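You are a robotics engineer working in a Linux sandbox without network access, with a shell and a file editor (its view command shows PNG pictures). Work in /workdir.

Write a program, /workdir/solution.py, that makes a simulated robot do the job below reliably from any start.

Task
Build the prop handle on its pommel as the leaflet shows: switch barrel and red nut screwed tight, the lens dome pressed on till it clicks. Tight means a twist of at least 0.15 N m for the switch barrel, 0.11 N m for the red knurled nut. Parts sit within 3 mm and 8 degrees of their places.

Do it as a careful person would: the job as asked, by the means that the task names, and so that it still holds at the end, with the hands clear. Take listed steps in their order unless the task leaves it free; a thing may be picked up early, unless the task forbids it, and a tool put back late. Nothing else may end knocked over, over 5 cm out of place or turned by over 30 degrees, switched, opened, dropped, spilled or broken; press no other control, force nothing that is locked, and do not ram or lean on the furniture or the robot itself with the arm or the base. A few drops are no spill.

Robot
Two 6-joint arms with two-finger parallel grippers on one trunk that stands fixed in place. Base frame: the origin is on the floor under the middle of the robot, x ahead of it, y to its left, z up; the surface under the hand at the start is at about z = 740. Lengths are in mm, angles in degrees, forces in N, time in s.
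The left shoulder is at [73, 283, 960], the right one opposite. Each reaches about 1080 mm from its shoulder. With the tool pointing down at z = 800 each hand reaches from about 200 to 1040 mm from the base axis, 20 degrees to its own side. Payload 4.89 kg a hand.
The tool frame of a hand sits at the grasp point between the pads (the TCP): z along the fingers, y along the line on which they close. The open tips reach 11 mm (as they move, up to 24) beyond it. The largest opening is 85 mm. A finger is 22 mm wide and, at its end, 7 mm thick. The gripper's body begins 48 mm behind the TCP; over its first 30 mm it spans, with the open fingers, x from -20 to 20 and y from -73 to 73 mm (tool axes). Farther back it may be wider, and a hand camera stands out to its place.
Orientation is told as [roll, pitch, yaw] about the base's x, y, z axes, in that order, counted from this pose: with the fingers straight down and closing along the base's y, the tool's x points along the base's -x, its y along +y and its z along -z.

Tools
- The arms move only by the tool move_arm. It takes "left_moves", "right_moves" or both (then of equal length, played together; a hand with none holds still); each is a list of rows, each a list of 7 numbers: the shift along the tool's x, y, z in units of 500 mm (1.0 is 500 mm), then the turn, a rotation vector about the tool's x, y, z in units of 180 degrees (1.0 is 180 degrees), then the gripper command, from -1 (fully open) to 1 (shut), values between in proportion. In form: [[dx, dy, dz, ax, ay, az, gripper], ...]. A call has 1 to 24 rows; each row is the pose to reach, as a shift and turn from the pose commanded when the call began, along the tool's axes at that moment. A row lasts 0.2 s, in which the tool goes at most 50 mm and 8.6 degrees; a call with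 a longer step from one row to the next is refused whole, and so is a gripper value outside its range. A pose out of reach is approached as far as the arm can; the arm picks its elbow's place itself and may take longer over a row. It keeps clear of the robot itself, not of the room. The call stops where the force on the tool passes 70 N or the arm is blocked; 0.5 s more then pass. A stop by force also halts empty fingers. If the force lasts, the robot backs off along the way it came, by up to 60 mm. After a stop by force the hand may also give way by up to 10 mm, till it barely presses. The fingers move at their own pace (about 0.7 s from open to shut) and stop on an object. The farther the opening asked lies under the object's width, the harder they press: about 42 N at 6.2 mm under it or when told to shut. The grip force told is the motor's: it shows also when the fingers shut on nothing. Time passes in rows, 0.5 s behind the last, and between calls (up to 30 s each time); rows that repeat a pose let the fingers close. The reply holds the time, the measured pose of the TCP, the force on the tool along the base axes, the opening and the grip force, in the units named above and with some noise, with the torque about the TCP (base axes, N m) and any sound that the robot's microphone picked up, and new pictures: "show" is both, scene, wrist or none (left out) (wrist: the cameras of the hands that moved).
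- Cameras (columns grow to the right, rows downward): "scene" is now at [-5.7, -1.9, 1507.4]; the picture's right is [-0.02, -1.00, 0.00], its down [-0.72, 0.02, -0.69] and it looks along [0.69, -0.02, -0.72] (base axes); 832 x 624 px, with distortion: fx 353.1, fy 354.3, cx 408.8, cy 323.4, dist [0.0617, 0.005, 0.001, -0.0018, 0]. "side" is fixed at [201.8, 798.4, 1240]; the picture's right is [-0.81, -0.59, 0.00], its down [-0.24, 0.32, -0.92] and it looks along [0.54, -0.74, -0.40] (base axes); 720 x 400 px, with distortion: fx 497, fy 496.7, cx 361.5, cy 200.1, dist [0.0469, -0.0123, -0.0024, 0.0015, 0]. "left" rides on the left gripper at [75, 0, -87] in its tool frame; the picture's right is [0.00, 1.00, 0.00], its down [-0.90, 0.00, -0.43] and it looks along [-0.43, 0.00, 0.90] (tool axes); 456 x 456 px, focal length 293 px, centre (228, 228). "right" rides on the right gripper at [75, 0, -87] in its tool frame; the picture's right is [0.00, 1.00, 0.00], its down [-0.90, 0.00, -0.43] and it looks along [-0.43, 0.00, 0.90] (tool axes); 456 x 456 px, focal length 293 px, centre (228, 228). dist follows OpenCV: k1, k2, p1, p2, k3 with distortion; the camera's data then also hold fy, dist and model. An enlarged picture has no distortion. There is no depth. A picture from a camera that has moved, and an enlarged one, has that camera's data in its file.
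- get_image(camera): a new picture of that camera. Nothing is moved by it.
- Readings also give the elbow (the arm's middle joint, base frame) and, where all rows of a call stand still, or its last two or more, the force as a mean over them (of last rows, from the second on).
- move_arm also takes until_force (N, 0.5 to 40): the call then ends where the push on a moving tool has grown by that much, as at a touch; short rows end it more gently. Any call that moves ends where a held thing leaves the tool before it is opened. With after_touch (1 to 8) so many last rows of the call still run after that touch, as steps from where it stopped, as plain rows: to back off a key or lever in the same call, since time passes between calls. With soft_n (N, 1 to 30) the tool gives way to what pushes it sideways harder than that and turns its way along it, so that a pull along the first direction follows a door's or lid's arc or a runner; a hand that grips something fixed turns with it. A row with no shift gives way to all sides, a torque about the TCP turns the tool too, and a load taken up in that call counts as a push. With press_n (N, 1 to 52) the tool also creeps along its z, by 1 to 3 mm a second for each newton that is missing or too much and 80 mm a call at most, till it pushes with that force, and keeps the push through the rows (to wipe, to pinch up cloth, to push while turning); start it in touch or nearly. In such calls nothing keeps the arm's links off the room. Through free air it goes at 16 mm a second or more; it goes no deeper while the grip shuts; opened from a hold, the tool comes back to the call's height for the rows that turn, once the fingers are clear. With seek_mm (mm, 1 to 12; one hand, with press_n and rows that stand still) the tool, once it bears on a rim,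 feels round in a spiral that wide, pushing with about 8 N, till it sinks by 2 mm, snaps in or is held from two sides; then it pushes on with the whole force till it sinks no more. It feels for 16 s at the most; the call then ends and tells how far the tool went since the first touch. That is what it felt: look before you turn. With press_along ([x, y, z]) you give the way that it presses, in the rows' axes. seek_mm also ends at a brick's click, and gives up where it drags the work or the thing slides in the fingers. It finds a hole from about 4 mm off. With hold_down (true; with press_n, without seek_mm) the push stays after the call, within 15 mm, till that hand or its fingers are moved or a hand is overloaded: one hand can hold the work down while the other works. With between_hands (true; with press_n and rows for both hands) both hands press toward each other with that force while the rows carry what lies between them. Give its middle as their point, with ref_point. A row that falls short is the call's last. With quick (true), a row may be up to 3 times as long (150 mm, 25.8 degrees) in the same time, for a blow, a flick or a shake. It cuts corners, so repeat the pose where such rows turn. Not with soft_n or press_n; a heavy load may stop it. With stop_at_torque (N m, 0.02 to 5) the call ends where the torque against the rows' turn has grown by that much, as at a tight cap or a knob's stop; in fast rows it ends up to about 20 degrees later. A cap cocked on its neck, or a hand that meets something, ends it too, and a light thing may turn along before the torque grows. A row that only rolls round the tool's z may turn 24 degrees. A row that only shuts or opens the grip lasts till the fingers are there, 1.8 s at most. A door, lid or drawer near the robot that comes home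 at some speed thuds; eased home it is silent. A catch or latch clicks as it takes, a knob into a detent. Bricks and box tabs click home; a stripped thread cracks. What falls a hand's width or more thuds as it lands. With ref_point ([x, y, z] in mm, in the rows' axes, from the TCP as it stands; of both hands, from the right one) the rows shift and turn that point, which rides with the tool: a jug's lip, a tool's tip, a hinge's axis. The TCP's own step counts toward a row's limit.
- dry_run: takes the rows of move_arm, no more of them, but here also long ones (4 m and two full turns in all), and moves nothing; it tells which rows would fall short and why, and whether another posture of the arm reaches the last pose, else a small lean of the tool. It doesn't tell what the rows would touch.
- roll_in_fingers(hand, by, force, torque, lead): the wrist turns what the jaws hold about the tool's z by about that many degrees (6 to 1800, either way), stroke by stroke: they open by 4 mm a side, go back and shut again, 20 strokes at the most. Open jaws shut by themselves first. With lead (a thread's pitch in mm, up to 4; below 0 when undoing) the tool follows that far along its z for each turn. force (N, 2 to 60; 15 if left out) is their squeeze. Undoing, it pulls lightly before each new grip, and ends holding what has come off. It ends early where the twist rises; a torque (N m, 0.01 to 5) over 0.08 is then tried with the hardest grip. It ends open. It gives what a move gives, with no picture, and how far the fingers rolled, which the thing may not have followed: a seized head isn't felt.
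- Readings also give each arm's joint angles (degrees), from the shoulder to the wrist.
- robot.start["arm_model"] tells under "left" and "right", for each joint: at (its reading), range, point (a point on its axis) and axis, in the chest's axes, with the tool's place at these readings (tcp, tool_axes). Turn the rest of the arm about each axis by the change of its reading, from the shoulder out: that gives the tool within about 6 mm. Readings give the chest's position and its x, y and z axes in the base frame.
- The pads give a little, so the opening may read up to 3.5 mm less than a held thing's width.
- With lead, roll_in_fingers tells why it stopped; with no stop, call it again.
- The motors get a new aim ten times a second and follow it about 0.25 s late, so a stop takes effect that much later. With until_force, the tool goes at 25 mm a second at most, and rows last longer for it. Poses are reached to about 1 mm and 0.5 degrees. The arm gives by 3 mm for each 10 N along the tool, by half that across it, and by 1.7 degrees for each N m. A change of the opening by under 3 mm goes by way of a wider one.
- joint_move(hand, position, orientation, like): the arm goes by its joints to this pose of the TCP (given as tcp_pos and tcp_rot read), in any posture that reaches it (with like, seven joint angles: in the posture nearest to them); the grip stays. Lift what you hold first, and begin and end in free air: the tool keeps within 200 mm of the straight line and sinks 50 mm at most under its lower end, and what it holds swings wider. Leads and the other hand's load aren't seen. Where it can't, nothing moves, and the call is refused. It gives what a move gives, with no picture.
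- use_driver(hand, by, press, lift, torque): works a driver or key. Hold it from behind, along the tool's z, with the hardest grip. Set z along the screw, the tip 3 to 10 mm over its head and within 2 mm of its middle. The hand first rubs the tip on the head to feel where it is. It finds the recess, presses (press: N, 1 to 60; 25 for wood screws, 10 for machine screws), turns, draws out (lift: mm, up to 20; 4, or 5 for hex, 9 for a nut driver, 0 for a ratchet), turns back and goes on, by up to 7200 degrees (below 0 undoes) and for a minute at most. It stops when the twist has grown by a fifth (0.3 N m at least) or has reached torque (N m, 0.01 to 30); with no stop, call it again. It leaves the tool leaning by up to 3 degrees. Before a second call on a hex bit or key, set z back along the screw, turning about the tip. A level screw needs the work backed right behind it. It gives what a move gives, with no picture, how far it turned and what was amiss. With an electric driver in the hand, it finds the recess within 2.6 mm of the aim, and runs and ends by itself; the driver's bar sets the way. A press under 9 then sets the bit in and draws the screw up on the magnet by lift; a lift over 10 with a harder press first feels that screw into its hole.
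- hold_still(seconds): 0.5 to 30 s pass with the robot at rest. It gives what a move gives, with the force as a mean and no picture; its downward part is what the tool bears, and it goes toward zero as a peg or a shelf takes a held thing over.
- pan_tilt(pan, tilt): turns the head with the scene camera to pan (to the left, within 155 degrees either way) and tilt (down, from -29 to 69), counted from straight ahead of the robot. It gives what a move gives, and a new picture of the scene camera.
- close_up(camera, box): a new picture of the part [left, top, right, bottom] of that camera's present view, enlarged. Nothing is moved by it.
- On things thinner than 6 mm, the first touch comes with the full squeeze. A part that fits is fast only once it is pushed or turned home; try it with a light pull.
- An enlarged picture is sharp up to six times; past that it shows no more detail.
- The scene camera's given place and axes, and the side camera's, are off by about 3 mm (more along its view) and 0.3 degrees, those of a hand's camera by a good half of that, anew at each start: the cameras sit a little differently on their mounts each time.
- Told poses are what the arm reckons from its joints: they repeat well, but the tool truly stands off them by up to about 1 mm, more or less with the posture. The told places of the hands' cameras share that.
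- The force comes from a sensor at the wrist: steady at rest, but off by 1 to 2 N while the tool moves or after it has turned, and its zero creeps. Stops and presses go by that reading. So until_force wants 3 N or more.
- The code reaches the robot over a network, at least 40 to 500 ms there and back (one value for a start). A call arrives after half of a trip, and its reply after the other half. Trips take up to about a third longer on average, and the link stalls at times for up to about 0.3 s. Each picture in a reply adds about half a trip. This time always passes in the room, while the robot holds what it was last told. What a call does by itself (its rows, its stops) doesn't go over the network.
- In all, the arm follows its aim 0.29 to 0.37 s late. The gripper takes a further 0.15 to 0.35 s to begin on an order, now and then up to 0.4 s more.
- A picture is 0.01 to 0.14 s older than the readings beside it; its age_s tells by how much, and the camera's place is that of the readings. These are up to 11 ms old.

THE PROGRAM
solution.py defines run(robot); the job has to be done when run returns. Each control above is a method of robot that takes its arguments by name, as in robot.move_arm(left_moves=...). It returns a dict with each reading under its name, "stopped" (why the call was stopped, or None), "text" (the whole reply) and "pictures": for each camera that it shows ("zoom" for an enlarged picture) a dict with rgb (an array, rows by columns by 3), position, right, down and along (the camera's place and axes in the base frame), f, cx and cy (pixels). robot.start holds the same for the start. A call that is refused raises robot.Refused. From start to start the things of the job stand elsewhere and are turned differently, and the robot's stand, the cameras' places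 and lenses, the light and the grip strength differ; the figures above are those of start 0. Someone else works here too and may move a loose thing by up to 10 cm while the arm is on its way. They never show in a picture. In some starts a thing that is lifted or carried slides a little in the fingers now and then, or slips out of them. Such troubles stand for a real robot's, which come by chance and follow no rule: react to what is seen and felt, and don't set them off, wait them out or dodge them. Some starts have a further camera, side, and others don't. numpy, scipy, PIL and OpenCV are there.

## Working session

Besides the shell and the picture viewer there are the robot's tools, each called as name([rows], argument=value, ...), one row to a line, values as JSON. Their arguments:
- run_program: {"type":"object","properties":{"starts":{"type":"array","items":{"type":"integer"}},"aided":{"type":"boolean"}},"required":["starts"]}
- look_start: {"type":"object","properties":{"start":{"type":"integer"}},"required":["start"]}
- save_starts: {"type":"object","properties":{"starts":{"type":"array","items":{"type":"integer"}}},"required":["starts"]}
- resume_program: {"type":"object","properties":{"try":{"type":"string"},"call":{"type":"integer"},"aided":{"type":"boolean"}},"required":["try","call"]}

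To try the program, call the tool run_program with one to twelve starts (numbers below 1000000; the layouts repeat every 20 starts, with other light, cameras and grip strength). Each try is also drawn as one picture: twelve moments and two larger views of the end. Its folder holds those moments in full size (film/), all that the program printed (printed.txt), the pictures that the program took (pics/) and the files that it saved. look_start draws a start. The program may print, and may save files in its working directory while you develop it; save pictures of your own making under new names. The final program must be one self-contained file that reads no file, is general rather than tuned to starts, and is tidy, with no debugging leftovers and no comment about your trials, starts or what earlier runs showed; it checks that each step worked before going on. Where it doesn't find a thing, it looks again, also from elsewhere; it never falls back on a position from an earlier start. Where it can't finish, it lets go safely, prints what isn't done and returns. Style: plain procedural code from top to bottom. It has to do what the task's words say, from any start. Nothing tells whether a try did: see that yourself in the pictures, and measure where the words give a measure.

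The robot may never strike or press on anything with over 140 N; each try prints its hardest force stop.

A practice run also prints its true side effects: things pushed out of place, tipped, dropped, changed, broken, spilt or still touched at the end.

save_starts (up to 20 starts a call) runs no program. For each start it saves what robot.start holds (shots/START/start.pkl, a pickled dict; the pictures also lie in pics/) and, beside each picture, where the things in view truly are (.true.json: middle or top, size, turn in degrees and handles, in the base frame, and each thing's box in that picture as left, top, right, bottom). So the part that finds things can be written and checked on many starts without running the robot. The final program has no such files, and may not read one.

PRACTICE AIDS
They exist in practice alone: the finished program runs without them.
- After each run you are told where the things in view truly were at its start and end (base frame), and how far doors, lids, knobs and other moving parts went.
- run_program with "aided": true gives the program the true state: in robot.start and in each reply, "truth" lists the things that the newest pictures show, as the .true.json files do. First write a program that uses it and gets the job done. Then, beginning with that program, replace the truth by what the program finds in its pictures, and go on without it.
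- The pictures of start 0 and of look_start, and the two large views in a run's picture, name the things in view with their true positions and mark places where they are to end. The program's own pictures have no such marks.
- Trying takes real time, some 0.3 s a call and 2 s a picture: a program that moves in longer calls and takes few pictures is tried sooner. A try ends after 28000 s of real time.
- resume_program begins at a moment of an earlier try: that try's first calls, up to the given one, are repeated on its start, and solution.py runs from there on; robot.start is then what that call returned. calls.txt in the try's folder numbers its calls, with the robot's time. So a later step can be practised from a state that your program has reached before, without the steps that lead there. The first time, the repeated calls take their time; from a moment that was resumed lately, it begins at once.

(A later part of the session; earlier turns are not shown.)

```bash
cd /workdir; cat src/a_base.py src/b_vision.py
```

```text
"""Builds the prop handle on its pommel, by sight and by feel.

Lengths are in mm and angles in degrees. Poses are 4 x 4 matrices in the base frame. A part's
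frame sits in the middle of its body, with z along its bore and x towards its lug or switch.
"""
from functools import partial
from itertools import product

import cv2
import numpy as np
from numpy.lib.stride_tricks import sliding_window_view
from numpy.linalg import det, inv, norm
from scipy.ndimage import gaussian_filter1d
from scipy.sparse.csgraph import dijkstra
from scipy.spatial.transform import Rotation

COLLAR, LEATHER, BRASS, GUARD = "belt collar", "leather grip ring", "brass spacer", "blue guard"
BARREL, GREEN, NECK, WHITE = "switch barrel", "green light ring", "finned neck", "white ring"
EMITTER, NUT, DOME = "flared emitter", "red knurled nut", "lens dome"
ORDER = [COLLAR, LEATHER, BRASS, LEATHER, BRASS, LEATHER, BRASS, LEATHER, GUARD,
         BARREL, GREEN, NECK, WHITE, EMITTER, NUT, DOME]

# band: the heights between which the fingers hold the part; tint: its colour over its brightness.
PARTS = {
    COLLAR: dict(radius=17.75, height=10, bevel=(0.55, 0.8), band=(-5, 5), tint=(1, 1, 1)),
    LEATHER: dict(radius=16.5, height=18, bevel=(0.8, 1.2), band=(-7, 9), tint=(1.45, 0.85, 0.7)),
    BRASS: dict(radius=17.5, height=8, bevel=(0.55, 0.8), band=(-4, 4), tint=(1.5, 1.07, 0.43)),
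    GUARD: dict(radius=25, height=8, bevel=(1.5, 1.6), band=(-4, 3.5), tint=(0.4, 0.8, 1.8)),
    BARREL: dict(radius=17.75, height=40, bevel=(0.95, 0.95), band=(24, 91), tint=(1, 1, 1)),
    GREEN: dict(radius=17, height=9, bevel=(0.55, 0.8), band=(-4.5, 4.5), tint=(0.35, 1.7, 0.95)),
    NECK: dict(radius=17, height=14, bevel=(0.1, 0.1), band=(-7, 7), tint=(1, 1, 1)),
    WHITE: dict(radius=14.5, height=8, bevel=(0.6, 0.7), band=(-4, 4), tint=(1, 1, 1)),
    EMITTER: dict(radius=21, height=18, bevel=(0.55, 1), band=(-1.5, 9), tint=(1, 1, 1)),
    NUT: dict(radius=14.25, height=12, bevel=(0.45, 0.9), band=(-6, 6), tint=(2.4, 0.3, 0.3)),
    DOME: dict(radius=10.5, height=17, bevel=(0, 0), band=(-8.5, -1), tint=(0.35, 1.7, 0.95)),
}
FACING = {COLLAR: -86, BARREL: 166}      # the lug's and the switch's way as they go on, to end as on the leaflet
FRONT = 180                              # the switch's way once the barrel is tight
LEAD_IN = {BARREL: 6, NUT: 15, DOME: 8}  # how far these slide over the rod's tip before they bear on it
STROKES = {BARREL: 5, NUT: 9}            # strokes of the wrist that take these down their whole thread
TIGHT = {BARREL: 0.15, NUT: 0.11}        # N m, the least twist that counts as tight
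PITCH = 1.25
THREAD_TURN = 4 * 360                    # the barrel's turn from the start of its thread to its seat
ROD_RADIUS = 3.95
BARREL_TIP = 91                          # the tip of the barrel's own rod, in the barrel's frame

TABLE_HEIGHT = 740

# Heights over the table, and the board's outline round the holder.
BOARD_TOP, HOLDER_TOP, POMMEL_TOP, ROD_TIP = 11, 29.4, 35, 159.2
BOARD_X, BOARD_Y = (-180, 98), 360
TABLE_X, TABLE_Y = (-238, 500), 627
LEAFLET_WIDTH, LEAFLET_HEIGHT, LEAFLET_LEAN = 422, 302, 26.8

X, Y, Z = np.eye(3)
DOWN = np.diag([-1.0, 1.0, -1.0])
SIDE = {"left": 1, "right": -1}
OPEN, SHUT = 85, 0

rig = {}        # the robot, its last readings, and what is known of its hands and cameras
world = {}      # what has been seen on the table, and what has been built
rng = np.random.default_rng(0)


# ---------------------------------------------------------------- geometry

def unit(v):
    v = np.asarray(v, float)
    return v / np.maximum(norm(v, axis=-1, keepdims=True), 1e-12)


def turn(vector):
    return Rotation.from_rotvec(np.radians(vector)).as_matrix()


def about(axis, angles):
    return turn(np.multiply.outer(angles, axis))


def frame(position=(0, 0, 0), axes=np.eye(3)):
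    shape = np.broadcast_shapes(np.shape(position)[:-1], np.shape(axes)[:-2])
    pose = np.zeros(shape + (4, 4))
    pose[..., :3, :3], pose[..., :3, 3], pose[..., 3, 3] = axes, position, 1
    return pose


def place(pose):
    return pose[..., :3, 3]


def apply(pose, points):
    offset = place(pose) if pose.ndim == 2 else place(pose)[..., None, :]
    return np.asarray(points, float) @ np.swapaxes(pose[..., :3, :3], -1, -2) + offset


def raised(pose, height):
    return frame(np.multiply.outer(height, Z)) @ pose


def swung(pose, centre, angles):
    """The pose turned about the vertical through a point."""
    return frame(centre, about(Z, angles)) @ frame(-centre) @ pose


def wrap(angle):
    return (angle + 180) % 360 - 180


def yaw(pose):
    return np.degrees(np.arctan2(pose[..., 1, 0], pose[..., 0, 0]))


def tilt(pose):
    return np.degrees(np.arccos(np.clip(pose[..., 2, 2], -1, 1)))


def angle_between(a, b):
    trace = (a[..., :3, :3] * b[..., :3, :3]).sum((-1, -2))
    return np.degrees(np.arccos(np.clip((trace - 1) / 2, -1, 1)))


def upright(pose):
    return frame(place(pose), about(Z, yaw(pose)))


def box(pose, low, high):
    """A solid: the way into its frame, its half sizes and the rounding of its upright edges."""
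    return inv(pose @ frame(np.add(low, high) / 2)), np.subtract(high, low) / 2, 0


def cylinder(pose, radius, low, high):
    return box(pose, (-radius, -radius, low), (radius, radius, high))[:2] + (radius,)


def distance(points, solids):
    """Signed distance from each point to the nearest solid."""
    flat = np.reshape(points, (-1, 3)).T.astype(np.float32)
    nearest = np.full(flat.shape[1], 1e4, np.float32)
    for inward, half, rounding in solids:
        inward = inward.astype(np.float32)
        x, y, z = np.abs(inward[:3, :3] @ flat + inward[:3, 3:]) - half[:, None].astype(np.float32)
        side = corner_distance(x + rounding, y + rounding) - rounding
        nearest = np.minimum(nearest, corner_distance(side, z))
    return nearest.reshape(np.shape(points)[:-1])


def corner_distance(a, b):
    return np.sqrt(np.maximum(a, 0) ** 2 + np.maximum(b, 0) ** 2) + np.minimum(np.maximum(a, b), 0)


# ---------------------------------------------------------------- shapes
# An outline is an array of rows [point, direction] along the edges that show from a viewpoint.

def arc(radius, height, step, start=-np.pi, end=np.pi, x=0):
    count = round(radius * (end - start) / step)
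    a = start + (np.arange(count) + 0.5) * (end - start) / max(count, 1)
    c, s = np.cos(a), np.sin(a)
    return np.stack([x + radius * c, radius * s, height + 0 * a, -s, c, 0 * a], 1)


def lines(corners, step):
    corners, edges = np.asarray(corners, float), []
    for a, b in zip(corners, corners[1:]):
        count = round(norm(b - a) / step)
        s = (np.arange(count)[:, None] + 0.5) / max(count, 1)
        edges.append(np.hstack([a + s * (b - a), unit(b - a) + 0 * s]))
    return np.vstack(edges)


def lathe(profile, eye, step, crease=0.4):
    """Outline of a convex turned body, from its (radius, height) profile going upward."""
    r, h = np.array([(0, profile[0][1]), *profile, (0, profile[-1][1])], float).T
    out, up, towards = np.diff(h), -np.diff(r), np.arctan2(eye[1], eye[0])
    limit = (out * r[:-1] - up * (eye[2] - h[:-1])) / np.maximum(out * np.hypot(*eye[:2]), 1e-9)
    shown = np.arccos(np.clip(limit, -1, 1))
    sharp = np.abs(np.diff(np.arctan2(up, out))) > crease
    edges = []
    for k in range(1, len(r) - 1):
        least, most = sorted(shown[k - 1:k + 1])
        for a, b in [(-most, most)] if sharp[k - 1] else [(least, most), (-most, -least)]:
            edges.append(arc(r[k], h[k], step, towards + a, towards + b))
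    for k, sign in product(np.flatnonzero(np.abs(limit) < 1), (1, -1)):
        a = towards + sign * shown[k]
        edges.append(lines([(r[j] * np.cos(a), r[j] * np.sin(a), h[j]) for j in (k, k + 1)], step))
    return np.vstack(edges)


def body_profile(kind):
    radius, top, (inset, drop) = PARTS[kind]["radius"], PARTS[kind]["height"] / 2, PARTS[kind]["bevel"]
    if kind == DOME:
        return [(radius, -top), (radius, -0.7), (10.2, 1.9), (8.05, 6.05), (4.9, 7.8), (0.5, top)]
    foot = [(13.55, -top), (radius, 0)] if kind == EMITTER else [(radius - inset, -top), (radius, drop - top)]
    return foot + [(radius, top - drop), (radius - inset, top)]


def rod_outline(eye, step=0.4, low=-9, tip=0):
    edges = lathe([(ROD_RADIUS, low), (ROD_RADIUS, tip - 2.15), (3.05, tip)], eye, step)
    return edges[edges[:, 2] > low]


def marker_outline(kind, eye, step=0.6):
    """The collar's lug or the barrel's switch."""
    if kind == COLLAR:
        z = 2.8 * np.sign(eye[2])
        rim = lines([(17, 6.75, z), (30.5, 6.75, z), (30.5, -6.75, z), (17, -6.75, z)], step)
        return np.vstack([rim, arc(3.6, z, step, x=24.25)])
    plate = [(21, s * 7.85, z) for s, z in ((1, 15.6), (1, -10.6), (-1, -10.6), (-1, 15.6), (1, 15.6))]
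    return np.vstack([lines(plate, step), arc(4.5, 22.2, step, x=2.5)[:, [2, 1, 0, 5, 4, 3]]])


def part_outline(kind, eye, step=1.2, marker=False):
    radius, top, face = PARTS[kind]["radius"], PARTS[kind]["height"] / 2, np.sign(eye[2])
    towards = np.arctan2(eye[1], eye[0])
    edges = [lathe(body_profile(kind), eye, step, crease=1 if kind == DOME else 0.4)]
    if face < 0 or kind not in (BARREL, DOME):
        mouth, bore = (5.1, 4.3) if kind in (BARREL, NUT, DOME) else (5.35, 4.5)
        edges += [arc(mouth, face * top, 0.6 * step), arc(bore, face * (top - 0.85), 0.6 * step)]
    if kind in (BARREL, DOME):
        edges.append(arc(radius, -0.7 if kind == DOME else -4.5, step, towards - 1.3, towards + 1.3))
    standing_out = [marker_outline(kind, eye)] if marker else []
    if kind == BARREL:
        standing_out += [rod_outline(eye, step, top, BARREL_TIP), arc(3.05, BARREL_TIP, 0.3 * step)]
    for extra in standing_out:
        sight = extra[:, :3] + np.geomspace(1, 60, 14)[:, None, None] * unit(eye - extra[:, :3])
        edges.append(extra[distance(sight, [cylinder(frame(), radius - 1, 1 - top, top - 1)]).min(0) > 0])
    return np.vstack(edges)


def board_outline(eye):
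    near, far = BOARD_X
    octagon = about(Z, np.arange(0, 361, 45)) @ (45, 0, HOLDER_TOP)
    top = [(x, s * BOARD_Y, BOARD_TOP) for x, s in ((near, 1), (far, 1), (far, -1), (near, -1), (near, 1))]
    return np.vstack([lines(octagon, 1), lines(top, 5), lines([(near, BOARD_Y, 0), (near, -BOARD_Y, 0)], 5)])


def leaflet_corners():
    top = about(Y, LEAFLET_LEAN) @ Z * LEAFLET_HEIGHT
    half = Y * LEAFLET_WIDTH / 2
    return np.array([top - half, -half, half, top + half])


def hull(kind):
    """Points that span the round surface of a part."""
    rims = body_profile(kind) + [(ROD_RADIUS, BARREL_TIP)] * (kind == BARREL)
    return np.vstack([arc(r, h, r * np.pi / 8)[:, :3] for r, h in rims])


def width(kind):
    """How wide a part is between the fingers; the barrel is carried by its rod."""
    return 2 * (ROD_RADIUS if kind == BARREL else PARTS[kind]["radius"])


def part_solids(kind, pose, margin=0):
    top = PARTS[kind]["height"] / 2 + margin
    solids = [cylinder(pose, PARTS[kind]["radius"] + margin, -top, top)]
    if kind == COLLAR:
        solids.append(box(pose, np.subtract((0, -6.75, -3), margin), np.add((30.5, 6.75, 3), margin)))
    if kind == BARREL:
        solids.append(box(pose, np.subtract((0, -8, -11), margin), np.add((22.5, 8, 16), margin)))
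        solids.append(cylinder(pose, ROD_RADIUS + 2 * margin, 0, BARREL_TIP + margin))
    return solids


# ---------------------------------------------------------------- fitting outlines to pictures

def make_view(rgb, camera, f, centre):
    """A pinhole picture with its colour gradients, scaled by the picture's own grain."""
    tone = cv2.GaussianBlur(np.sqrt(rgb.astype(np.float32) + 8), (0, 0), 0.9)
    tone = 1.5 * tone - 0.5 * tone.mean(2, keepdims=True)
    gx, gy = cv2.Sobel(tone, -1, 1, 0), cv2.Sobel(tone, -1, 0, 1)
    grain = np.median(norm(np.hypot(gx[::3, ::3], gy[::3, ::3]), axis=2)) + 0.05
    return dict(rgb=rgb, camera=camera, f=f, centre=np.subtract(centre, 0.5), gx=gx / grain, gy=gy / grain,
                grey=np.median(rgb[::4, ::4], (0, 1)) + 1)


def project(view, points):
    local = apply(inv(view["camera"]), points)
    return view["centre"] + view["f"] * local[..., :2] / np.maximum(local[..., 2:], 1)


def sample(image, pixels):
    pixels = np.asarray(pixels, np.float32)
    return cv2.remap(image, pixels[..., 0], pixels[..., 1], cv2.INTER_LINEAR, borderMode=cv2.BORDER_REPLICATE)


def sight_axes(view, point):
    """Axes with z along the line of sight to a point and x level."""
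    along = unit(point - place(view["camera"]))
    across = unit(np.cross(along, Z + 1e-6 * X))
    return np.column_stack([across, np.cross(along, across), along])


def edge_table(view, points, directions, reach):
    """For each outline point and each shift across the outline: the nearest picture edge and its strength."""
    pixels = project(view, points)
    tangent = unit(project(view, points + 0.1 * directions) - pixels)[:, None]
    normal = tangent[..., ::-1] * (1, -1)
    shifts = np.arange(-reach - 1, reach + 2.0)
    probe = pixels[:, None] + shifts[:, None] * normal
    gx, gy = (sum(sample(view[g], probe + k * tangent) for k in (-2, 0, 2)) / 3 for g in ("gx", "gy"))
    across, along = (norm(gx * d[..., :1] + gy * d[..., 1:], axis=2) for d in (normal, tangent))
    a, b, c = across[:, :-2], across[:, 1:-1], across[:, 2:]
    peak = (b > a) & (b >= c) & (b > 1.5) & (along[:, 1:-1] < 0.5 * b)
    offset = np.where(peak, shifts[1:-1] + 0.5 * (a - c) / np.minimum(a - 2 * b + c, -1e-6), 0)
    strength = np.where(peak, b * b / (b * b + 9), 0)
    index = np.arange(b.shape[1])
    before = np.maximum.accumulate(np.where(peak, index, -9999), 1)
    after = np.minimum.accumulate(np.where(peak, index, 9999)[:, ::-1], 1)[:, ::-1]
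    nearest = np.clip(np.where(index - before < after - index, before, after), 0, index[-1])
    return normal[:, 0], np.take_along_axis(offset, nearest, 1), np.take_along_axis(strength, nearest, 1)


def match_edges(shifts, offset, strength, width):
    """How far each shifted outline point is from its nearest edge, and the weight of that match."""
    rows, reach = np.arange(len(offset)), offset.shape[1] // 2
    columns = np.clip(np.rint(shifts).astype(int) + reach, 0, 2 * reach)
    miss = offset[rows, columns] - shifts
    return miss, strength[rows, columns] * np.exp(-0.5 * (miss / width) ** 2)


def fit(outline, views, guess, spread, axes=np.eye(3), rounds=3, tries=30):
    """The pose that lays an outline on the edges in the views, and the share of it that lies on edges.

    spread: how far the guess may be off, along and about the three axes.
    """
    basis = np.kron(np.eye(2), axes.T) * np.array(spread)[:, None]
    state, pose = np.zeros(6), guess
    for width in [*0.45 ** np.arange(rounds - 1), 0.1]:
        seen = []
        for view in views:
            edges = outline(apply(inv(pose), place(view["camera"])))
            points, directions = apply(pose, edges[:, :3]), edges[:, 3:] @ pose[:3, :3].T
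            pixels = project(view, points)
            motion = basis[:, None, :3] + np.cross(np.radians(basis[:, None, 3:]), points - place(pose))
            flow = (project(view, points + 0.001 * motion) - pixels) * 1000
            inside = ((pixels > 2) & (pixels < np.subtract(view["rgb"].shape[1::-1], 3))).all(1)
            if inside.sum() > max(5, 0.4 * len(inside)):
                seen.append((view, points[inside], directions[inside], flow[:, inside]))
        if not seen:
            return pose, 0.0
        size = width * np.sqrt(np.mean([(flow ** 2).sum(0).mean() for *_, flow in seen]))
        tables = []
        for view, points, directions, flow in seen:
            normal, *table = edge_table(view, points, directions, int(np.clip(3 * size + 4, 6, 110)))
            tables.append([normal, (flow * normal).sum(2).T, *table])
        normal, slope, offset, strength = map(np.concatenate, zip(*tables))
        squares = (slope[:, :, None] * slope[:, None]).reshape(-1, 36)
        steps = np.vstack([np.zeros(6), rng.normal(size=(tries - 1, 6)) * width])
        for k in range(14):
            blur = np.geomspace(1.5, max(1.5, 0.6 * size), tries)[:, None] ** max(0, 1 - k / 10)
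            miss, weight = match_edges(steps @ slope.T, offset, strength, blur)
            pull = blur ** 2 * len(slope) / 100
            stiffness = (weight @ squares).reshape(-1, 6, 6) + pull[..., None] * np.eye(6)
            load = (weight * miss) @ slope - pull * (state + steps)
            steps += np.linalg.solve(stiffness, load[..., None])[..., 0]
        weight = match_edges(steps @ slope.T, offset, strength, 1)[1]
        best = np.argmax(weight.mean(1) - 0.005 * ((state + steps) ** 2).sum(1))
        state = state + steps[best]
        change = state @ basis
        pose = frame(place(guess) + change[:3], turn(change[3:]) @ guess[:3, :3])
    return pose, np.sqrt(abs(det(normal.T * weight[best] @ normal)) / (det(normal.T @ normal) + 1))


def best_of(results):
    return max(results, key=lambda result: result[1])


def search(outline, views, guess, slack):
    """Fits an upright outline from guesses farther and farther out, until one fits well."""
    fit_from, results = partial(fit, outline, views, spread=(2, 2, 2, 0.1, 0.1, 0), rounds=4, tries=60), []
    for shift in sorted(product(range(-slack, slack + 1, 6), repeat=3), key=norm):
        results.append(fit_from(frame(shift) @ guess))
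        if results[-1][1] > 0.5:
            break
    return best_of(results + [fit_from(best_of(results)[0])])


# ---------------------------------------------------------------- recognising parts

def colours(view, points):
    """The picture's colours at a table of points, over its own middle grey."""
    return (sample(view["rgb"], project(view, points)) + 4.0) / (view["grey"] + 4)


def tint_match(view, kind, points):
    """How well the picture has a part's colour at these points, from 0 to 1."""
    colour = colours(view, points[None])[0]
    brightness = colour.mean(1)
    seen, wanted = colour / brightness[:, None] - 1, np.subtract(PARTS[kind]["tint"], 1)
    depth = np.clip(seen @ wanted / (wanted @ wanted + 1e-9), 0.65, 1.4)
    match = 1 / (1 + (norm(seen - depth[:, None] * wanted, axis=1) / (0.2 + 0.1 * norm(wanted) ** 2)) ** 4)
    darkest, brightest = {NECK: (0, 0.9), WHITE: (0.9, 99)}.get(kind, (0, 99))
    return np.mean(match * np.where((brightness > darkest) & (brightness < brightest), 1, 0.5))


def likely_kinds(view, point, kinds):
    """Those of the kinds whose colour shows round a point."""
    disc = point + np.vstack([arc(radius, 0, 2)[:, :3] for radius in (3, 6, 9)])
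    return [kind for kind in dict.fromkeys(kinds) if kind == BARREL or tint_match(view, kind, disc) > 0.25]


def off_board(point):
    """How far outside the board's outline a point lies; below zero inside it."""
    x, y, _ = apply(inv(world["board"]), point)
    return max(BOARD_X[0] - x, x - BOARD_X[1], abs(y) - BOARD_Y)


def edge_maps(view, point, half):
    """Edge strength round a point for eight directions, at one pixel to the mm."""
    scale = view["f"] / norm(point - place(view["camera"]))
    rows, columns = np.mgrid[-half:half + 1, -half:half + 1]
    plane = apply(frame(point, sight_axes(view, point)), np.dstack([columns, rows, 0 * rows]))
    patch = sample(cv2.GaussianBlur(view["rgb"], (0, 0), 0.3 * scale), project(view, plane))
    patch = make_view(patch, frame(), 1, (0, 0))
    channel = np.hypot(patch["gx"], patch["gy"]).argmax(2)[..., None]
    gx, gy = (np.take_along_axis(patch[g], channel, 2)[..., 0] for g in ("gx", "gy"))
    level = np.median(np.hypot(gx, gy)[half - 40:half + 40, half - 40:half + 40]) + 0.01
    thin = cv2.Canny(*(np.clip(g * 20 / level, -2e4, 2e4).astype(np.int16) for g in (gx, gy)), 20, 30, L2gradient=True)
    strength = thin * (1 - 1 / (1 + (gx ** 2 + gy ** 2) / (3 * level) ** 2))
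    maps = [strength * np.maximum(0, -np.cos(2 * np.arctan2(gy, gx) - k * np.pi / 4)) ** 2 for k in range(8)]
    return np.array([cv2.blur(cv2.dilate(m, np.ones((3, 3))), (3, 3)) for m in maps]).astype(np.uint8)


def rough_poses(view, kind, near, slack):
    """Slides a part's outline, in every attitude, over the picture: the best upright pose and some others.

    The dome looks much alike from all sides, so it gets poses all round.
    """
    half = slack + (130 if kind == BARREL else 40)
    windows = sliding_window_view(edge_maps(view, near, half), (2 * slack + 1,) * 2, (1, 2))[..., ::2, ::2]
    axes, depth = sight_axes(view, near), norm(near - place(view["camera"]))
    level = np.degrees(np.arccos(axes[2, 2]))
    spins = np.arange(0, 360, 4 if kind == BARREL else 15)
    found = []
    for lean in np.arange(level % 12, 180, 12):
        if lean < min(level, 84) and kind not in (BARREL, EMITTER, DOME):
            continue
        edges = part_outline(kind, about(X, -lean) @ (0, 0, -depth), 3)
        ends = [(edges[:, :3] + k * edges[:, 3:]) @ about(X, lean).T for k in (0, 0.1)]
        spot, ahead = (np.outer(np.exp(1j * np.radians(spins)), p @ (1, 1j, 0) / (1 + p[:, 2] / depth)) for p in ends)
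        direction = np.rint(np.angle(ahead - spot) * 8 / np.pi).astype(int) % 8
        row, column = (np.clip(np.rint(v).astype(int) + half - slack, 0, 2 * (half - slack))
                       for v in (spot.imag, spot.real))
        for spin, votes in zip(spins, windows[direction, row, column].sum(1, np.uint16)):
            y, x = np.multiply(np.unravel_index(votes.argmax(), votes.shape), 2) - slack
            found.append((votes.max() / len(edges), lean, spin, x, y, 0))
    found = np.array(found)
    poses = frame(near, axes) @ frame(found[:, 3:], about(Z, found[:, 2]) @ about(X, found[:, 1]))
    chosen = [poses[tilt(poses).argmin()]]
    found[(tilt(poses) > 112) & (kind == BARREL), 0] = 0
    count, apart = (26, 30) if kind == DOME else (2, 14)
    for _ in range(count):
        found[poses[:, :3, 2] @ chosen[-1][:3, 2] > np.cos(np.radians(apart)), 0] = 0
        chosen.append(poses[found[:, 0].argmax()])
    return chosen


def settled(view, kind, pose):
    """Slides a pose along the line of sight until the part rests on the holder, the board or the table."""
    points = apply(pose, hull(kind))
    lowest = points[:, 2].min()
    foot = points[points[:, 2] < lowest + 0.5].mean(0)
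    ray = place(pose) - place(view["camera"])
    shifts = []
    for level in (HOLDER_TOP, BOARD_TOP, 0):
        shift = ray * (world["board"][2, 3] + level - lowest) / ray[2]
        on_holder, outside = norm((foot + shift - place(world["board"]))[:2]) < 45, off_board(foot + shift)
        if {HOLDER_TOP: on_holder, BOARD_TOP: outside < 3, 0: outside > 3}[level]:
            shifts.append(shift)
    shift = min(shifts, key=norm, default=np.zeros(3))
    return frame(shift) @ pose if norm(shift) < 0.06 * norm(ray) - 4 else pose


def can_rest(kind, pose):
    """Whether a tilted part can stay so: on its side, on its head, or propped on the board's edge."""
    outside = off_board(place(pose))
    if kind == DOME:
        outward = off_board(place(pose) + unit(pose[:3, 2] * (1, 1, 0))) - outside
        return tilt(pose) > 82 or outward > 0.7 and 0 < outside < 18
    return kind == BARREL or -10 < outside < 28 or abs(tilt(pose) - 90) < 8 or tilt(pose) > 172


def find_marker(view, kind, pose):
    """Turns a pose about its own axis until x points at the lug or the switch; also tells how well that shows."""
    found, score = find_switch(view, pose) if kind == BARREL else best_of(
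        fit(partial(marker_outline, kind), [view], guess, (0.1, 0.1, 0.2, 0, 0, 7), pose[:3, :3], 2, 10)
        for guess in pose @ frame(axes=about(Z, np.arange(0, 360, 20))))
    return frame(place(pose), found[:3, :3]), score


def find_switch(view, pose):
    """The turn of the barrel at which its red button and the top of its brass plate lie on those colours."""
    guesses = pose @ frame(axes=about(Z, np.arange(0, 360, 2)))
    button = list(product([22], (-3, -1, 1, 3), (0, 2.5, 5)))
    plate = list(product((18.7, 20.3), np.linspace(-7.5, 7.5, 8), [15.6]))
    (r, g, b), (red, green, blue) = (colours(view, apply(guesses, points)).T for points in (button, plate))
    redness = np.clip(2 * r / np.maximum(g, b) - 2.8, 0, 1).mean(0)
    yellowness = np.clip(3 * np.minimum(red, green) / blue - 3.3, 0, 1).mean(0)
    facing = unit(apply(inv(guesses), [place(view["camera"])])[:, 0, :2] - (21, 0))[:, 0]
    score = gaussian_filter1d(np.sqrt(redness * (0.15 + 0.85 * yellowness)) * (facing > -0.25), 3, mode="wrap")
    return guesses[score.argmax()], 0.7 * score.max()


def recognise(view, kind, near, slack):
    """The pose in which a part of this kind best explains the picture round a point, and how well it does."""
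    outline, axes, results = partial(part_outline, kind), sight_axes(view, near), []
    for pose in rough_poses(view, kind, near, slack):
        freedom = 0 if not results else 10 if kind == DOME else 6
        for _ in range(2 if kind == DOME else 1):
            pose, score = fit(outline, [view], pose, (1.5, 1.5, 6, freedom, freedom, freedom), axes, tries=16)
        if tilt(pose) > 90 and kind not in (BARREL, EMITTER, DOME):
            pose = pose @ frame(axes=about(X, 180))
        pose = settled(view, kind, upright(pose) if tilt(pose) < 6 else pose)
        if kind == COLLAR and score > 0.3:
            pose, lug = find_marker(view, kind, pose)
            score = 0.65 * score + 0.35 * lug
        score -= 0 if tilt(pose) < 6 else 0.04 if can_rest(kind, pose) else 0.16 if kind == DOME else 0.12
        side_on, face_on = norm(pose[:3, 2] @ axes[:, :2]), abs(pose[:3, 2] @ axes[:, 2])
        score *= min(1, {BARREL: 0.5 + 1.5 * side_on, DOME: 1}.get(kind, 0.65 + PARTS[kind]["height"] / 70 + face_on))
        results.append((pose, score * min(1, 0.2 + 1.2 * tint_match(view, kind, apply(pose, 0.6 * hull(kind))))))
    return best_of(results)


def running_median(image, axis, reach=36):
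    index = np.arange(image.shape[axis])
    return np.median([image.take(index + k, axis, mode="clip") for k in range(-reach, reach + 1, 6)], 0)


def busy_spots(view):
    """Points just over the table where something stands out from the board and the table top."""
    board = world["board"]
    xs, ys = np.mgrid[TABLE_X[0] - 20:TABLE_X[1]:2, -TABLE_Y:TABLE_Y:2]
    grid = apply(board, np.dstack([xs, ys, 0 * xs + 16]))
    pixels = project(view, grid)
    tone = cv2.GaussianBlur(np.log(sample(view["rgb"], pixels) + np.float32(15)), (0, 0), 0.7)
    tone = 2.5 * tone - 1.5 * tone.mean(2, keepdims=True)
    contrast = np.min([norm(tone - running_median(tone, axis), axis=2) for axis in (0, 1)], 0)
    free = np.zeros(view["rgb"].shape[:2], np.uint8)
    free[8:-8, 8:-8] = 1
    known = [apply(world["leaflet"], leaflet_corners() * (1.1, 1.05, 1.05) - 12 * X)]
    for radius, top in ((48, HOLDER_TOP + 1), (20, stack_top() - board[2, 3]), (6, rod_tip()[2] - board[2, 3])):
        known.append(apply(board, np.vstack([arc(radius, height, 3)[:, :3] for height in (BOARD_TOP, top)])))
    for points in known:
        cv2.fillConvexPoly(free, cv2.convexHull(np.clip(project(view, points), -3e4, 3e4).astype(np.int32)), 0)
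    density = cv2.GaussianBlur(np.clip(contrast * 5 - 0.5, 0, 1) * sample(free, pixels), (0, 0), 6)
    peaks = (density == cv2.dilate(density, np.ones((11, 11)))) & (density > 0.12)
    return grid[peaks][np.argsort(-density[peaks])][:26]


def in_line_with_stack(view, point):
    axis = apply(world["board"], np.outer(np.linspace(HOLDER_TOP, stack_top() - world["board"][2, 3], 40), Z))
    return norm((axis - point) @ sight_axes(view, point)[:, :2], axis=1).min() < 12


def find_parts(view, kinds):
    """Looks for loose parts of these kinds. Each place and each part goes to its most convincing sighting."""
    fresh, round_holder = [], apply(world["board"], arc(36, HOLDER_TOP + 5, 24)[:, :3])
    for spot in [*busy_spots(view), *(round_holder if world["setbacks"] > 1 else [])]:
        for kind in likely_kinds(view, spot, kinds):
            pose, score = recognise(view, kind, spot + 12 * Z * (kind == BARREL), 24 if kind == BARREL else 14)
            score -= 0.2 * sum(k == kind and norm(point - place(pose)) < 20 for k, point in world["absent"])
            if score > 0.3 and not in_line_with_stack(view, place(pose)):
                fresh.append(dict(kind=kind, pose=pose, score=score))
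    known, world["loose"] = world["loose"], []
    for sightings, wanted in ((fresh + known, still_loose()), (fresh, [kind for kind in kinds if kind != BARREL])):
        for part in sorted(sightings, key=lambda part: -part["score"]):
            across = sight_axes(view, place(part["pose"]))[:, :2]
            apart = all(norm(place(part["pose"] - taken["pose"]) @ across) > 18 for taken in world["loose"])
            if apart and part["kind"] in wanted:
                wanted.remove(part["kind"])
                world["loose"].append(part)


def still_loose():
    return ORDER[len(world["built"]):]


def stack_top():
    return place(world["board"])[2] + POMMEL_TOP + sum(PARTS[kind]["height"] for kind, _ in world["built"])


def rod_tip():
    for kind, pose in world["built"]:
        if kind == BARREL:
            return place(pose) + BARREL_TIP * Z
    return place(world["board"]) + ROD_TIP * Z
```

```bash
cd /workdir; cat src/c_motion.py src/d_look.py
```

```text
# ---------------------------------------------------------------- arms and clearance

def posture(hand, poses):
    """Where the arm's joints lie for tool poses, its wrist angles, and whether it gets there."""
    shoulder = np.array([60, 420 * SIDE[hand], 960])
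    fingers = poses[..., :3, 2]
    wrist = place(poses) - 242 * fingers
    x, y, _ = np.moveaxis(wrist - shoulder, -1, 0)
    heading = np.arctan2(y, x) + SIDE[hand] * np.arcsin(134 / np.maximum(np.hypot(x, y), 135))
    ahead = np.stack([np.cos(heading), np.sin(heading), 0 * heading], -1)
    left = np.cross(Z, ahead)
    link = unit(np.cross(fingers, left))
    knuckle = wrist - 100 * link
    forearm_end = knuckle + 134 * SIDE[hand] * left
    span = norm(forearm_end - shoulder, axis=-1, keepdims=True)
    towards = unit(forearm_end - shoulder)
    along = (span ** 2 + 425 ** 2 - 392 ** 2) / (2 * span)
    elbow = shoulder + along * towards + np.sqrt(np.maximum(425 ** 2 - along ** 2, 0)) * np.cross(towards, left)
    pitch = np.arctan2(link[..., 2], (link * ahead).sum(-1))
    swing = np.arcsin(np.clip((fingers * left).sum(-1), -1, 1))
    roll = np.arctan2((link * poses[..., :3, 1]).sum(-1), -(link * poses[..., :3, 0]).sum(-1))
    angles = np.degrees(np.stack([heading, pitch, swing, roll], -1))
    reached = (span[..., 0] < 809) & ((towards * ahead).sum(-1) * span[..., 0] > 150) & (span[..., 0] > 230)
    reached &= (np.abs(angles) < (80, 110, 68, 170)).all(-1)
    return dict(joints=(place(poses) - 135 * fingers, wrist, knuckle, forearm_end, elbow),
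                angles=angles, reached=reached)


def fingertip(gap):
    """How far the fingertips reach beyond the TCP at an opening."""
    return np.sqrt(57.15 ** 2 - (gap / 2 - 5) ** 2) - 32.55


def hand_spheres(narrow, wide):
    """Rows [x, y, z, radius] in the tool frame that cover the hand as it moves between two openings."""
    tip, across = fingertip(narrow), np.linspace(-11, 11, 5)
    half = [*product(across, (narrow / 2, wide / 2 + 7), [tip], [0]),
            *product((-8, 0, 8), [wide / 2 + 4], tip - np.array([4, 12, 21, 30]), [3.5]),
            *product((-9, 9), (wide / 2 + 11, wide / 2 + 22), [tip - 48], [11]),
            *product((-10, 10), (7, 24, 44, 62), [-57], [10]),
            (0, 16, -76, 25), (0, 48, -76, 25), (0, 20, -102, 38)]
    fittings = [(81, 0, -100, 26), (52, 0, -112, 18), (-40, 0, -152, 10), *product([-43], (-9, 9), (-91, -110), [16])]
    return np.vstack([half, np.multiply(half, (1, -1, 1, 1)), fittings])


def arm_spheres(joints):
    """Centres and radii of spheres that cover the arm from the hand to the elbow."""
    links = zip(joints, joints[1:], (3, 2, 2, 6), (44, 64, 64, 62), (64, 64, 64, 62))
    spheres = [(a + s * (b - a), first + s * s * (last - first))
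               for a, b, count, first, last in links for s in np.arange(count) / count]
    return np.stack([centre for centre, _ in spheres], -2), np.array([radius for _, radius in spheres])


def obstacles(hand, margin=1.0, without=None):
    """Everything that a hand has to keep off, grown by how unsure its place is."""
    board, tip = world["board"], rod_tip()
    solids = [box(board, (-2000, -2000, -500), (2000, 2000, 1.2)),
              box(board, (BOARD_X[0] - margin, -BOARD_Y - margin, -500),
                  (BOARD_X[1] + margin, BOARD_Y + margin, BOARD_TOP + 1.2)),
              cylinder(board, 45 + 2 * margin, 0, HOLDER_TOP + 2),
              cylinder(frame(tip), ROD_RADIUS + 2, board[2, 3] - tip[2], 2),
              box(board, (TABLE_X[1] + 10, -2000, 0), (2000, 2000, 2000)),
              box(board, (-2000, -2000, 0), (2000, -TABLE_Y - 8, 2000))]
    if "leaflet" in world:
        slope, half = world["leaflet"] @ frame(axes=about(Y, LEAFLET_LEAN)), LEAFLET_WIDTH / 2 + 8 * margin
        solids.append(box(slope, (-8 * margin, -half, -20), (300, half, LEAFLET_HEIGHT + 10)))
    for kind, pose in world["built"]:
        solids += part_solids(kind, pose, 0.3) if pose is not without else []
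    for part in world["loose"]:
        solids += part_solids(part["kind"], part["pose"], 4 * margin) if part["pose"] is not without else []
    parked = parking(other(hand))
    centres, radii = arm_spheres(posture(other(hand), parked)["joints"])
    solids += [cylinder(frame(centre), radius, -radius, radius) for centre, radius in zip(centres[1::2], radii[1::2])]
    return solids + [cylinder(parked, 100, -130, 30)]


def clearance(hand, poses, spheres, solids):
    """The room between the arm and the solids at each tool pose; far below zero where the pose is out of reach."""
    arm = posture(hand, poses)
    reached = arm["reached"]
    centres, radii = arm_spheres([joint[reached] for joint in arm["joints"]])
    centres = np.concatenate([apply(poses[reached], spheres[:, :3]), centres], -2)
    room = np.full(reached.shape, -100.0)
    room[reached] = (distance(centres, solids) - np.append(spheres[:, 3], radii)).min(-1)
    return room


def effort(hand, poses):
    """How far the hand has to go to each pose, and how awkward the arm is there."""
    angles, now = posture(hand, poses)["angles"], tool(hand)
    heading, pitch, swing, roll = angles.T
    journey = norm(angles - posture(hand, now)["angles"], axis=1) / 80 + norm(place(poses - now), axis=1) / 900
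    return journey + (heading / 45) ** 2 + (np.hypot(pitch, swing) / 45) ** 4 + (roll / 130) ** 2


# ---------------------------------------------------------------- moving

def other(hand):
    return "left" if hand == "right" else "right"


def reading(hand, name):
    return np.array(rig["reply"][f"{hand}_{name}"], float)


def tool(hand):
    axes = Rotation.from_euler("xyz", reading(hand, "tcp_rot"), degrees=True).as_matrix() @ DOWN
    return frame(reading(hand, "tcp_pos"), axes)


def wrist_roll(hand, poses):
    return posture(hand, poses)["angles"][..., 3]


def way(hand, start, goal, step=45, swivel=8):
    """Poses along a straight line, with the wrist turning the way that stays inside its range."""
    first, last = posture(hand, np.array([start, goal]))["angles"]
    count = max(1, int(np.ceil(norm(place(goal - start)) / step)))
    while True:
        share = np.linspace(0, 1, count + 1)[:, None]
        angles = first + share * (last - first)
        axes = Rotation.from_euler("ZYX", angles[:, :3] * (1, -1, 1), degrees=True).as_matrix()
        poses = frame(place(start) + share * place(goal - start), axes @ DOWN @ about(Z, angles[:, 3]))
        widest = angle_between(poses[1:], poses[:-1]).max()
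        if widest <= swivel:
            return poses[1:]
        count = int(np.ceil(count * widest / swivel))


def play(hand, poses, **options):
    """Takes the tool through the poses, one to a row. True unless it was stopped."""
    start = tool(hand)
    for first in range(0, len(poses), 24):
        batch = np.array(poses[first:first + 24])
        steps = inv(start) @ batch
        grip = np.full(len(steps), 1 - 2 * rig["gap"][hand] / OPEN)
        rows = np.column_stack([place(steps) / 500, Rotation.from_matrix(steps[:, :3, :3]).as_rotvec() / np.pi, grip])
        rig["reply"] = rig["robot"].move_arm(**{f"{hand}_moves": rows.round(9).tolist()}, **options)
        rig["heard"] += rig["reply"]["text"].partition("heard:")[2].partition("\n")[0]
        if rig["reply"]["stopped"]:
            return False
        start = batch[-1]
    return True


def move(hand, goal, step=45):
    """A straight move through free air that ends at rest. A hand that meets something goes back."""
    start = tool(hand)
    for _ in range(3):
        if not play(hand, [*way(hand, tool(hand), goal, step), goal]):
            raise RuntimeError(f"the {hand} arm was stopped: {rig['reply']['stopped']}")
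        if norm(reading(hand, "contact_force")) > 16:
            play(hand, way(hand, tool(hand), start, 20))
            raise RuntimeError(f"the {hand} hand has met something")
        if norm(place(tool(hand) - goal)) < 4 and angle_between(tool(hand), goal) < 2:
            return
    raise RuntimeError(f"the {hand} arm fell short")


def set_fingers(hand, gap):
    if gap != rig["gap"][hand]:
        rig["gap"][hand] = gap
        play(hand, [tool(hand)] * 2)


def feel(hand, goal, step=4, force=6):
    """A slow straight move that ends at a touch. Returns how far short of the goal it ended."""
    for _ in range(4):
        start = tool(hand)
        if play(hand, way(hand, start, goal, step), until_force=force):
            return 0
        if norm(place(tool(hand) - start)) < 1.5:
            break
        step = min(step, 1.5)
    return norm(place(goal - tool(hand)))


def parking(hand):
    return frame((480, 320 * SIDE[hand], 1290), DOWN)


def route(hand, goal):
    """The stops on a short way to a pose that keeps the arm and its load clear of everything."""
    start, solids = tool(hand), obstacles(hand)
    gap = reading(hand, "finger_gap")
    spheres = hand_spheres(gap, gap)
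    if hand in rig["held"]:
        kind, grip, _ = rig["held"][hand]
        spheres = np.vstack([spheres, (*place(grip), 30 if kind in FACING else PARTS[kind]["radius"] + 3)])
    stops = [start, goal, parking(hand)]
    heights = max(start[2, 3], goal[2, 3]), rod_tip()[2] + 60, rod_tip()[2] + 150
    for end, height, limit in product((start, goal), heights, (np.inf, rod_tip()[0] - 130)):
        stops.append(frame((min(end[0, 3], limit), end[1, 3], height), end[:3, :3]))
    stops = np.array(stops)
    angles = posture(hand, stops)["angles"][:, 1:]
    cost = 5 + np.hypot(norm(place(stops[:, None] - stops), axis=2) / 45, norm(angles[:, None] - angles, axis=2) / 8)
    tightest = {}
    while True:
        before, order = dijkstra(cost, indices=1, return_predecessors=True)[1], [0]
        while order[-1] != 1:
            order.append(before[order[-1]])
        legs = list(zip(order, order[1:]))
        if all(leg in tightest for leg in legs):
            break
        for a, b in set(legs) - set(tightest):
            room = clearance(hand, way(hand, stops[a], stops[b], 12, 4), spheres, solids)
            tightest[a, b] = room.min()
            cost[b, a] += np.sum(np.maximum(20 - room, 0) ** 2) / 10 + 1000 * np.sum(room < 0)
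    if min(tightest[leg] for leg in legs) < min(0, clearance(hand, stops[:2], spheres, solids).min() - 1):
        raise RuntimeError(f"the {hand} arm has no free way")
    return stops[order[1:]]


def travel(hand, goal):
    """Brings a hand to a pose from anywhere, once the other one is out of the way."""
    park(other(hand))
    for stop in route(hand, goal):
        move(hand, stop)


def park(hand):
    if norm(place(tool(hand) - parking(hand))) > 15:
        for stop in route(hand, parking(hand)):
            move(hand, stop)


# ---------------------------------------------------------------- cameras

CAMERA_MOUNT = frame((75, 0, -87.5), about(Y, -25.5) @ about(Z, 90))


def told_camera(picture):
    axes = np.column_stack([picture["right"], picture["down"], picture["along"]])
    return frame(picture["position"], Rotation.from_matrix(axes).as_matrix())


def open_fingers_outline(eye):
    strokes = [[(-11, 42.6, -25.2), (-11, 42.6, 7.8)], [(-8, 42.6, 10.8), (7, 42.6, 10.8)],
               [(11, 49, 6.8), (11, 49, -24.2)], [(11, 43.9, 6.8), (11, 43.9, -24.2)],
               [(11, 43.6, 7.1), (11, 48.5, 7.1)], [(-11, 43.1, -26.25), (-11, 46.1, -26.25)],
               [(11, 44.5, -26.55), (11, 48.5, -26.55)], [(9.3, 9, -48), (9.3, 14, -48)]]
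    steps = (1.2, 0.7, 1.2, 1.2, 0.4, 0.4, 0.4, 0.4)
    finger = np.vstack([lines(stroke, step) for stroke, step in zip(strokes, steps)])
    return np.vstack([finger, finger * (1, -1, 1, 1, -1, 1)])


def calibrate(hand):
    """Finds how a hand's camera really sits on it, from how it sees the open fingers."""
    picture = rig["robot"].get_image(camera=hand)["pictures"][hand]
    view = make_view(picture["rgb"], CAMERA_MOUNT, picture["f"], (picture["cx"], picture["cy"]))
    fingers, score = fit(open_fingers_outline, [view], frame(), (1.5, 1.5, 2, 0.2, 0.2, 0.2))
    if score > rig["lens"].get(hand, {}).get("score", -1):
        mount = inv(fingers) @ CAMERA_MOUNT if score > 0.5 else CAMERA_MOUNT
        rig["lens"][hand] = dict(camera=mount, f=view["f"], centre=view["centre"], score=score)


def hand_view(hand, points, margin):
    """An enlarged picture from a hand's camera that takes in these points, with a margin in mm."""
    lens, local = rig["lens"][hand], apply(inv(tool(hand)), np.reshape(points, (-1, 3)))
    size, pixels = 2 * lens["centre"] + 1, project(lens, local)
    margin *= lens["f"] / max(apply(inv(lens["camera"]), local)[:, 2].mean(), 1)
    half = min(np.ptp(pixels, axis=0).max() / 2 + margin, size.min() / 2)
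    middle = np.clip((pixels.min(0) + pixels.max(0)) / 2, half, size - half)
    window = np.append(middle - half, middle + half).tolist()
    picture = rig["robot"].close_up(camera=hand, box=window)["pictures"]["zoom"]
    steady = frame(place(tool(hand)), (told_camera(picture) @ inv(CAMERA_MOUNT))[:3, :3])
    return make_view(picture["rgb"], steady @ lens["camera"], picture["f"], (picture["cx"], picture["cy"]))


def scene_pixels(picture, points):
    """Where points lie in a plain picture of the scene camera, with its distortion."""
    points = apply(inv(told_camera(picture)), points)
    lens = np.array([[picture["f"], 0, picture["cx"]], [0, picture.get("fy", picture["f"]), picture["cy"]], [0, 0, 1]])
    distortion = np.array(picture.get("dist", np.zeros(5)), float)
    pixels = cv2.projectPoints(points.reshape(-1, 3), np.zeros(3), np.zeros(3), lens, distortion)[0]
    return pixels.reshape(points.shape[:-1] + (2,))


def scene_view(picture, points):
    """One enlarged view of the scene camera that takes in all these points, joined from close-ups."""
    size = np.array(picture["rgb"].shape[1::-1])
    pixels = np.clip(scene_pixels(picture, points), 0, size)
    (left, top), (right, bottom) = pixels.min(0), pixels.max(0)
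    width = min((bottom - top) * size[0] / size[1], right - left)
    tiles = [rig["robot"].close_up(camera="scene", box=np.array([x, top, x + width, bottom]).tolist())
             for x in np.linspace(left, right - width, int((right - left - width) / (0.95 * width) + 1.99))]
    tiles = [tile["pictures"]["zoom"] for tile in tiles]
    f = np.mean([tile["f"] for tile in tiles])
    corners = np.array([(np.multiply(k, tile["rgb"].shape[1::-1]) - (tile["cx"], tile["cy"])) * f / tile["f"]
                        for tile in tiles for k in (0, 1)])
    columns, rows = np.ptp(corners, axis=0).astype(int).tolist()
    rgb = np.zeros((rows, columns, 3), np.uint8)
    for tile, corner in zip(tiles, corners[::2] - corners.min(0)):
        scale = f / tile["f"]
        warp = np.column_stack([scale * np.eye(2), corner + (scale - 1) / 2])
        cv2.warpAffine(tile["rgb"], warp, (columns, rows), rgb, cv2.INTER_LINEAR, cv2.BORDER_TRANSPARENT)
    return make_view(rgb, told_camera(tiles[0]), f, -corners.min(0))


# ---------------------------------------------------------------- looking round

def wood_spot(picture):
    """Roughly where the wooden holder stands on the table, by its colour."""
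    xs, ys = np.mgrid[520:980:2, -300:300:2]
    grid = np.dstack([xs, ys, np.full(xs.shape, TABLE_HEIGHT + HOLDER_TOP)])
    colours = sample(picture["rgb"], scene_pixels(picture, grid)) + 1.0
    colours /= np.median(colours, (0, 1))
    warmth = cv2.blur(np.clip(colours[..., 0] - colours[..., 2], 0, 0.6), (35, 35))
    return grid.reshape(-1, 3)[warmth.argmax()] - HOLDER_TOP * Z


def table_view():
    """The head's view of the whole table, and where it shows the board."""
    for pan, down in ((0, 46), (12, 52), (-12, 40)):
        picture = rig["robot"].pan_tilt(pan=pan, tilt=down)["pictures"]["scene"]
        guess = world["board"] if "board" in world else frame(wood_spot(picture))
        view = scene_view(picture, apply(guess, list(product((-300, 340), (-TABLE_Y, 0, TABLE_Y), [0]))))
        board, score = fit(board_outline, [view], guess, (10, 10, 4, 0.3, 0.3, 1.5), rounds=5, tries=120)
        if score > 0.35:
            return view, board
    raise RuntimeError("the board with the holder is not in sight")


def viewpoints(axes, offset):
    """Two tool poses, leaning back a little, that have the rod's tip at an offset to the one side and to the other."""
    at_tip = frame(rod_tip(), about(Y, -6) @ axes)
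    return np.array([at_tip @ frame(np.multiply(offset, (-1, side, -1))) for side in (1, -1)])


def sight(hand, outline, guess, axes, offset=(12, 28, 50), slack=6):
    """The place of something at the rod's tip, from two viewpoints. slack: how far the guess may be off."""
    views = []
    for go, pose in zip((travel, move), viewpoints(axes, offset)):
        go(hand, pose)
        views.append(hand_view(hand, apply(guess, outline(1000 * Z + X)[:, :3]), 8 + 1.3 * slack))
    found, score = search(outline, views, guess, slack)
    if score < 0.27:
        raise RuntimeError("the rod's tip is not in sight")
    return place(found)


def nearer_hand(point):
    return "left" if point[1] > 0 else "right"


def find_board():
    """Finds the board with the head, and then its exact place and height from the rod's tip."""
    rough = world["board"] = upright(table_view()[1])
    try:
        tip = sight(nearer_hand(rod_tip()), rod_outline, frame(rod_tip()), DOWN, (16, 30, 65), 18)
    finally:
        del world["board"]
    world["board"] = frame(tip - ROD_TIP * Z, rough[:3, :3])


def survey():
    """Looks over the whole table for the leaflet and the loose parts."""
    for hand in SIDE:
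        park(hand)
    view, board = table_view()
    view["camera"] = world["board"] @ inv(board) @ view["camera"]
    if "leaflet" not in world:
        edges = lines(leaflet_corners() * (0.4, 1, 0.4), 4)
        guesses = [world["board"] @ frame((185, y, 0)) for y in range(-150, 151, 50)]
        world["leaflet"] = best_of(fit(lambda eye: edges, [view], guess, (20, 25, 0, 0, 0, 5), rounds=5)
                                   for guess in guesses)[0]
    for part in world["loose"]:
        part["score"] = 0.35
    find_parts(view, still_loose())


def sightings_of(kind):
    return sorted((part for part in world["loose"] if part["kind"] == kind), key=lambda part: -part["score"])


def vantage(point, least):
    """A hand, and a free pose from which it sees a point from at least so far away."""
    spin, lean, back = np.array(list(product(range(0, 360, 30), (0, -20, -40), (least, least + 120)))).T
    poses = frame(point, about(Z, spin) @ about(Y, lean) @ DOWN) @ frame(np.outer(-back, Z))
    options = []
    for hand in SIDE:
        free = clearance(hand, poses, hand_spheres(SHUT, OPEN), obstacles(hand)) > 15
        options += [(cost, hand, k) for k, cost in enumerate(effort(hand, poses) + back / 100) if free[k]]
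    _, hand, k = min(options, default=(0, nearer_hand(point), None))
    return hand, parking(hand) if k is None else poses[k]


def locate(kind):
    """The surest sighting of a loose part. If there is none, the head looks again, and then the hands search."""
    if not sightings_of(kind):
        survey()
    for y, x in product((-130, -390, 130, 390), (120, -110, 330)):
        if sightings_of(kind):
            break
        point = apply(world["board"], (x, y, 0))
        hand, lookout = vantage(point, 300)
        set_fingers(hand, OPEN)
        travel(hand, lookout)
        find_parts(hand_view(hand, point, 170), [kind])
    if not sightings_of(kind):
        world["absent"] = []
        raise RuntimeError(f"no {kind} is in sight")
    return sightings_of(kind)[0]


def look_at(hand, part):
    """Measures a loose part from close by. False if it has to be seen from another side first."""
    kind, near = part["kind"], place(part["pose"])
    view = hand_view(hand, apply(part["pose"], hull(kind)), 32)
    pose, score = best_of(recognise(view, kind, near, slack) for slack in (10, 30))
    rivals = set(likely_kinds(view, place(pose), still_loose())) - {kind, BARREL} if kind != BARREL else []
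    mistaken = any(recognise(view, rival, place(pose), 8)[1] > score + 0.03 for rival in rivals)
    if mistaken or score < (0.28 if kind == BARREL else 0.35):
        forget(part)
        world["absent"].append((kind, near))
        raise RuntimeError(f"the {kind} is not where it was seen")
    part.update(pose=pose, score=1)
    if kind != BARREL:
        return True
    part["pose"], switch = find_marker(view, kind, pose)
    if switch < 0.3:
        x, y, _ = apply(inv(pose), place(view["camera"]))
        part["pose"] = pose @ frame(axes=about(Z, np.degrees(np.arctan2(y, x)) + 150))
    return switch >= 0.3 or tilt(pose) > 25


def forget(part):
    world["loose"] = [kept for kept in world["loose"] if kept is not part]


def look_in_hand(hand):
    """Measures how the held part sits in the fingers by now."""
    kind, grip, origin = rig["held"][hand]
    pose = tool(hand)
    view = hand_view(hand, apply(pose @ grip, hull(kind)), 16)
    outline, spin = partial(part_outline, kind, marker=kind in FACING), 3 if kind in FACING else 1
    (near, score), (far, far_score) = (
        fit(outline, [view], pose @ grip, (slide, 0.5, slide, 1, 2 * slide, spin), pose[:3, :3], 4, 60)
        for slide in (1, 4))
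    if max(score, far_score) < (0.42 if kind == DOME else 0.28) or not holding(hand, width(kind)):
        raise RuntimeError(f"the {kind} has slipped")
    rig["held"][hand] = kind, inv(pose) @ (far if far_score > score + 0.06 else near), origin
    return rig["held"][hand][1]


def holding(hand, size):
    return abs(reading(hand, "finger_gap") - size + 0.5) < 2.5


def inspect(hand, dropped=False):
    """Checks that the newest part sits on the stack, and measures where its lug or switch points."""
    kind, pose = world["built"][-1]
    lookouts = frame(rod_tip() + 45 * Z, about(Z, (0, 70, -70, 140, -140)) @ about(Y, -20) @ DOWN) @ frame(-14 * X)
    seen, slack = False, 4 if dropped else 2
    for lookout in lookouts[clearance(hand, lookouts, hand_spheres(SHUT, OPEN), obstacles(hand)) > 5]:
        travel(hand, lookout)
        view = hand_view(hand, apply(pose, hull(kind)), 20)
        found, score = fit(partial(part_outline, kind), [view], pose, (1, 1, slack, 0.5, 0.5, 0), rounds=4)
        if score > 0.3 and norm(place(found - pose)) < 4 * slack:
            seen = True
            found, marker = find_marker(view, kind, found) if kind in FACING else (found, 1)
            if marker > 0.3:
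                world["built"][-1] = kind, frame(place(pose), about(Z, yaw(found)))
                return found
    if not seen and (dropped or kind not in LEAD_IN):
        world["built"].pop()
    raise RuntimeError(f"the {kind} does not show in its place")
```

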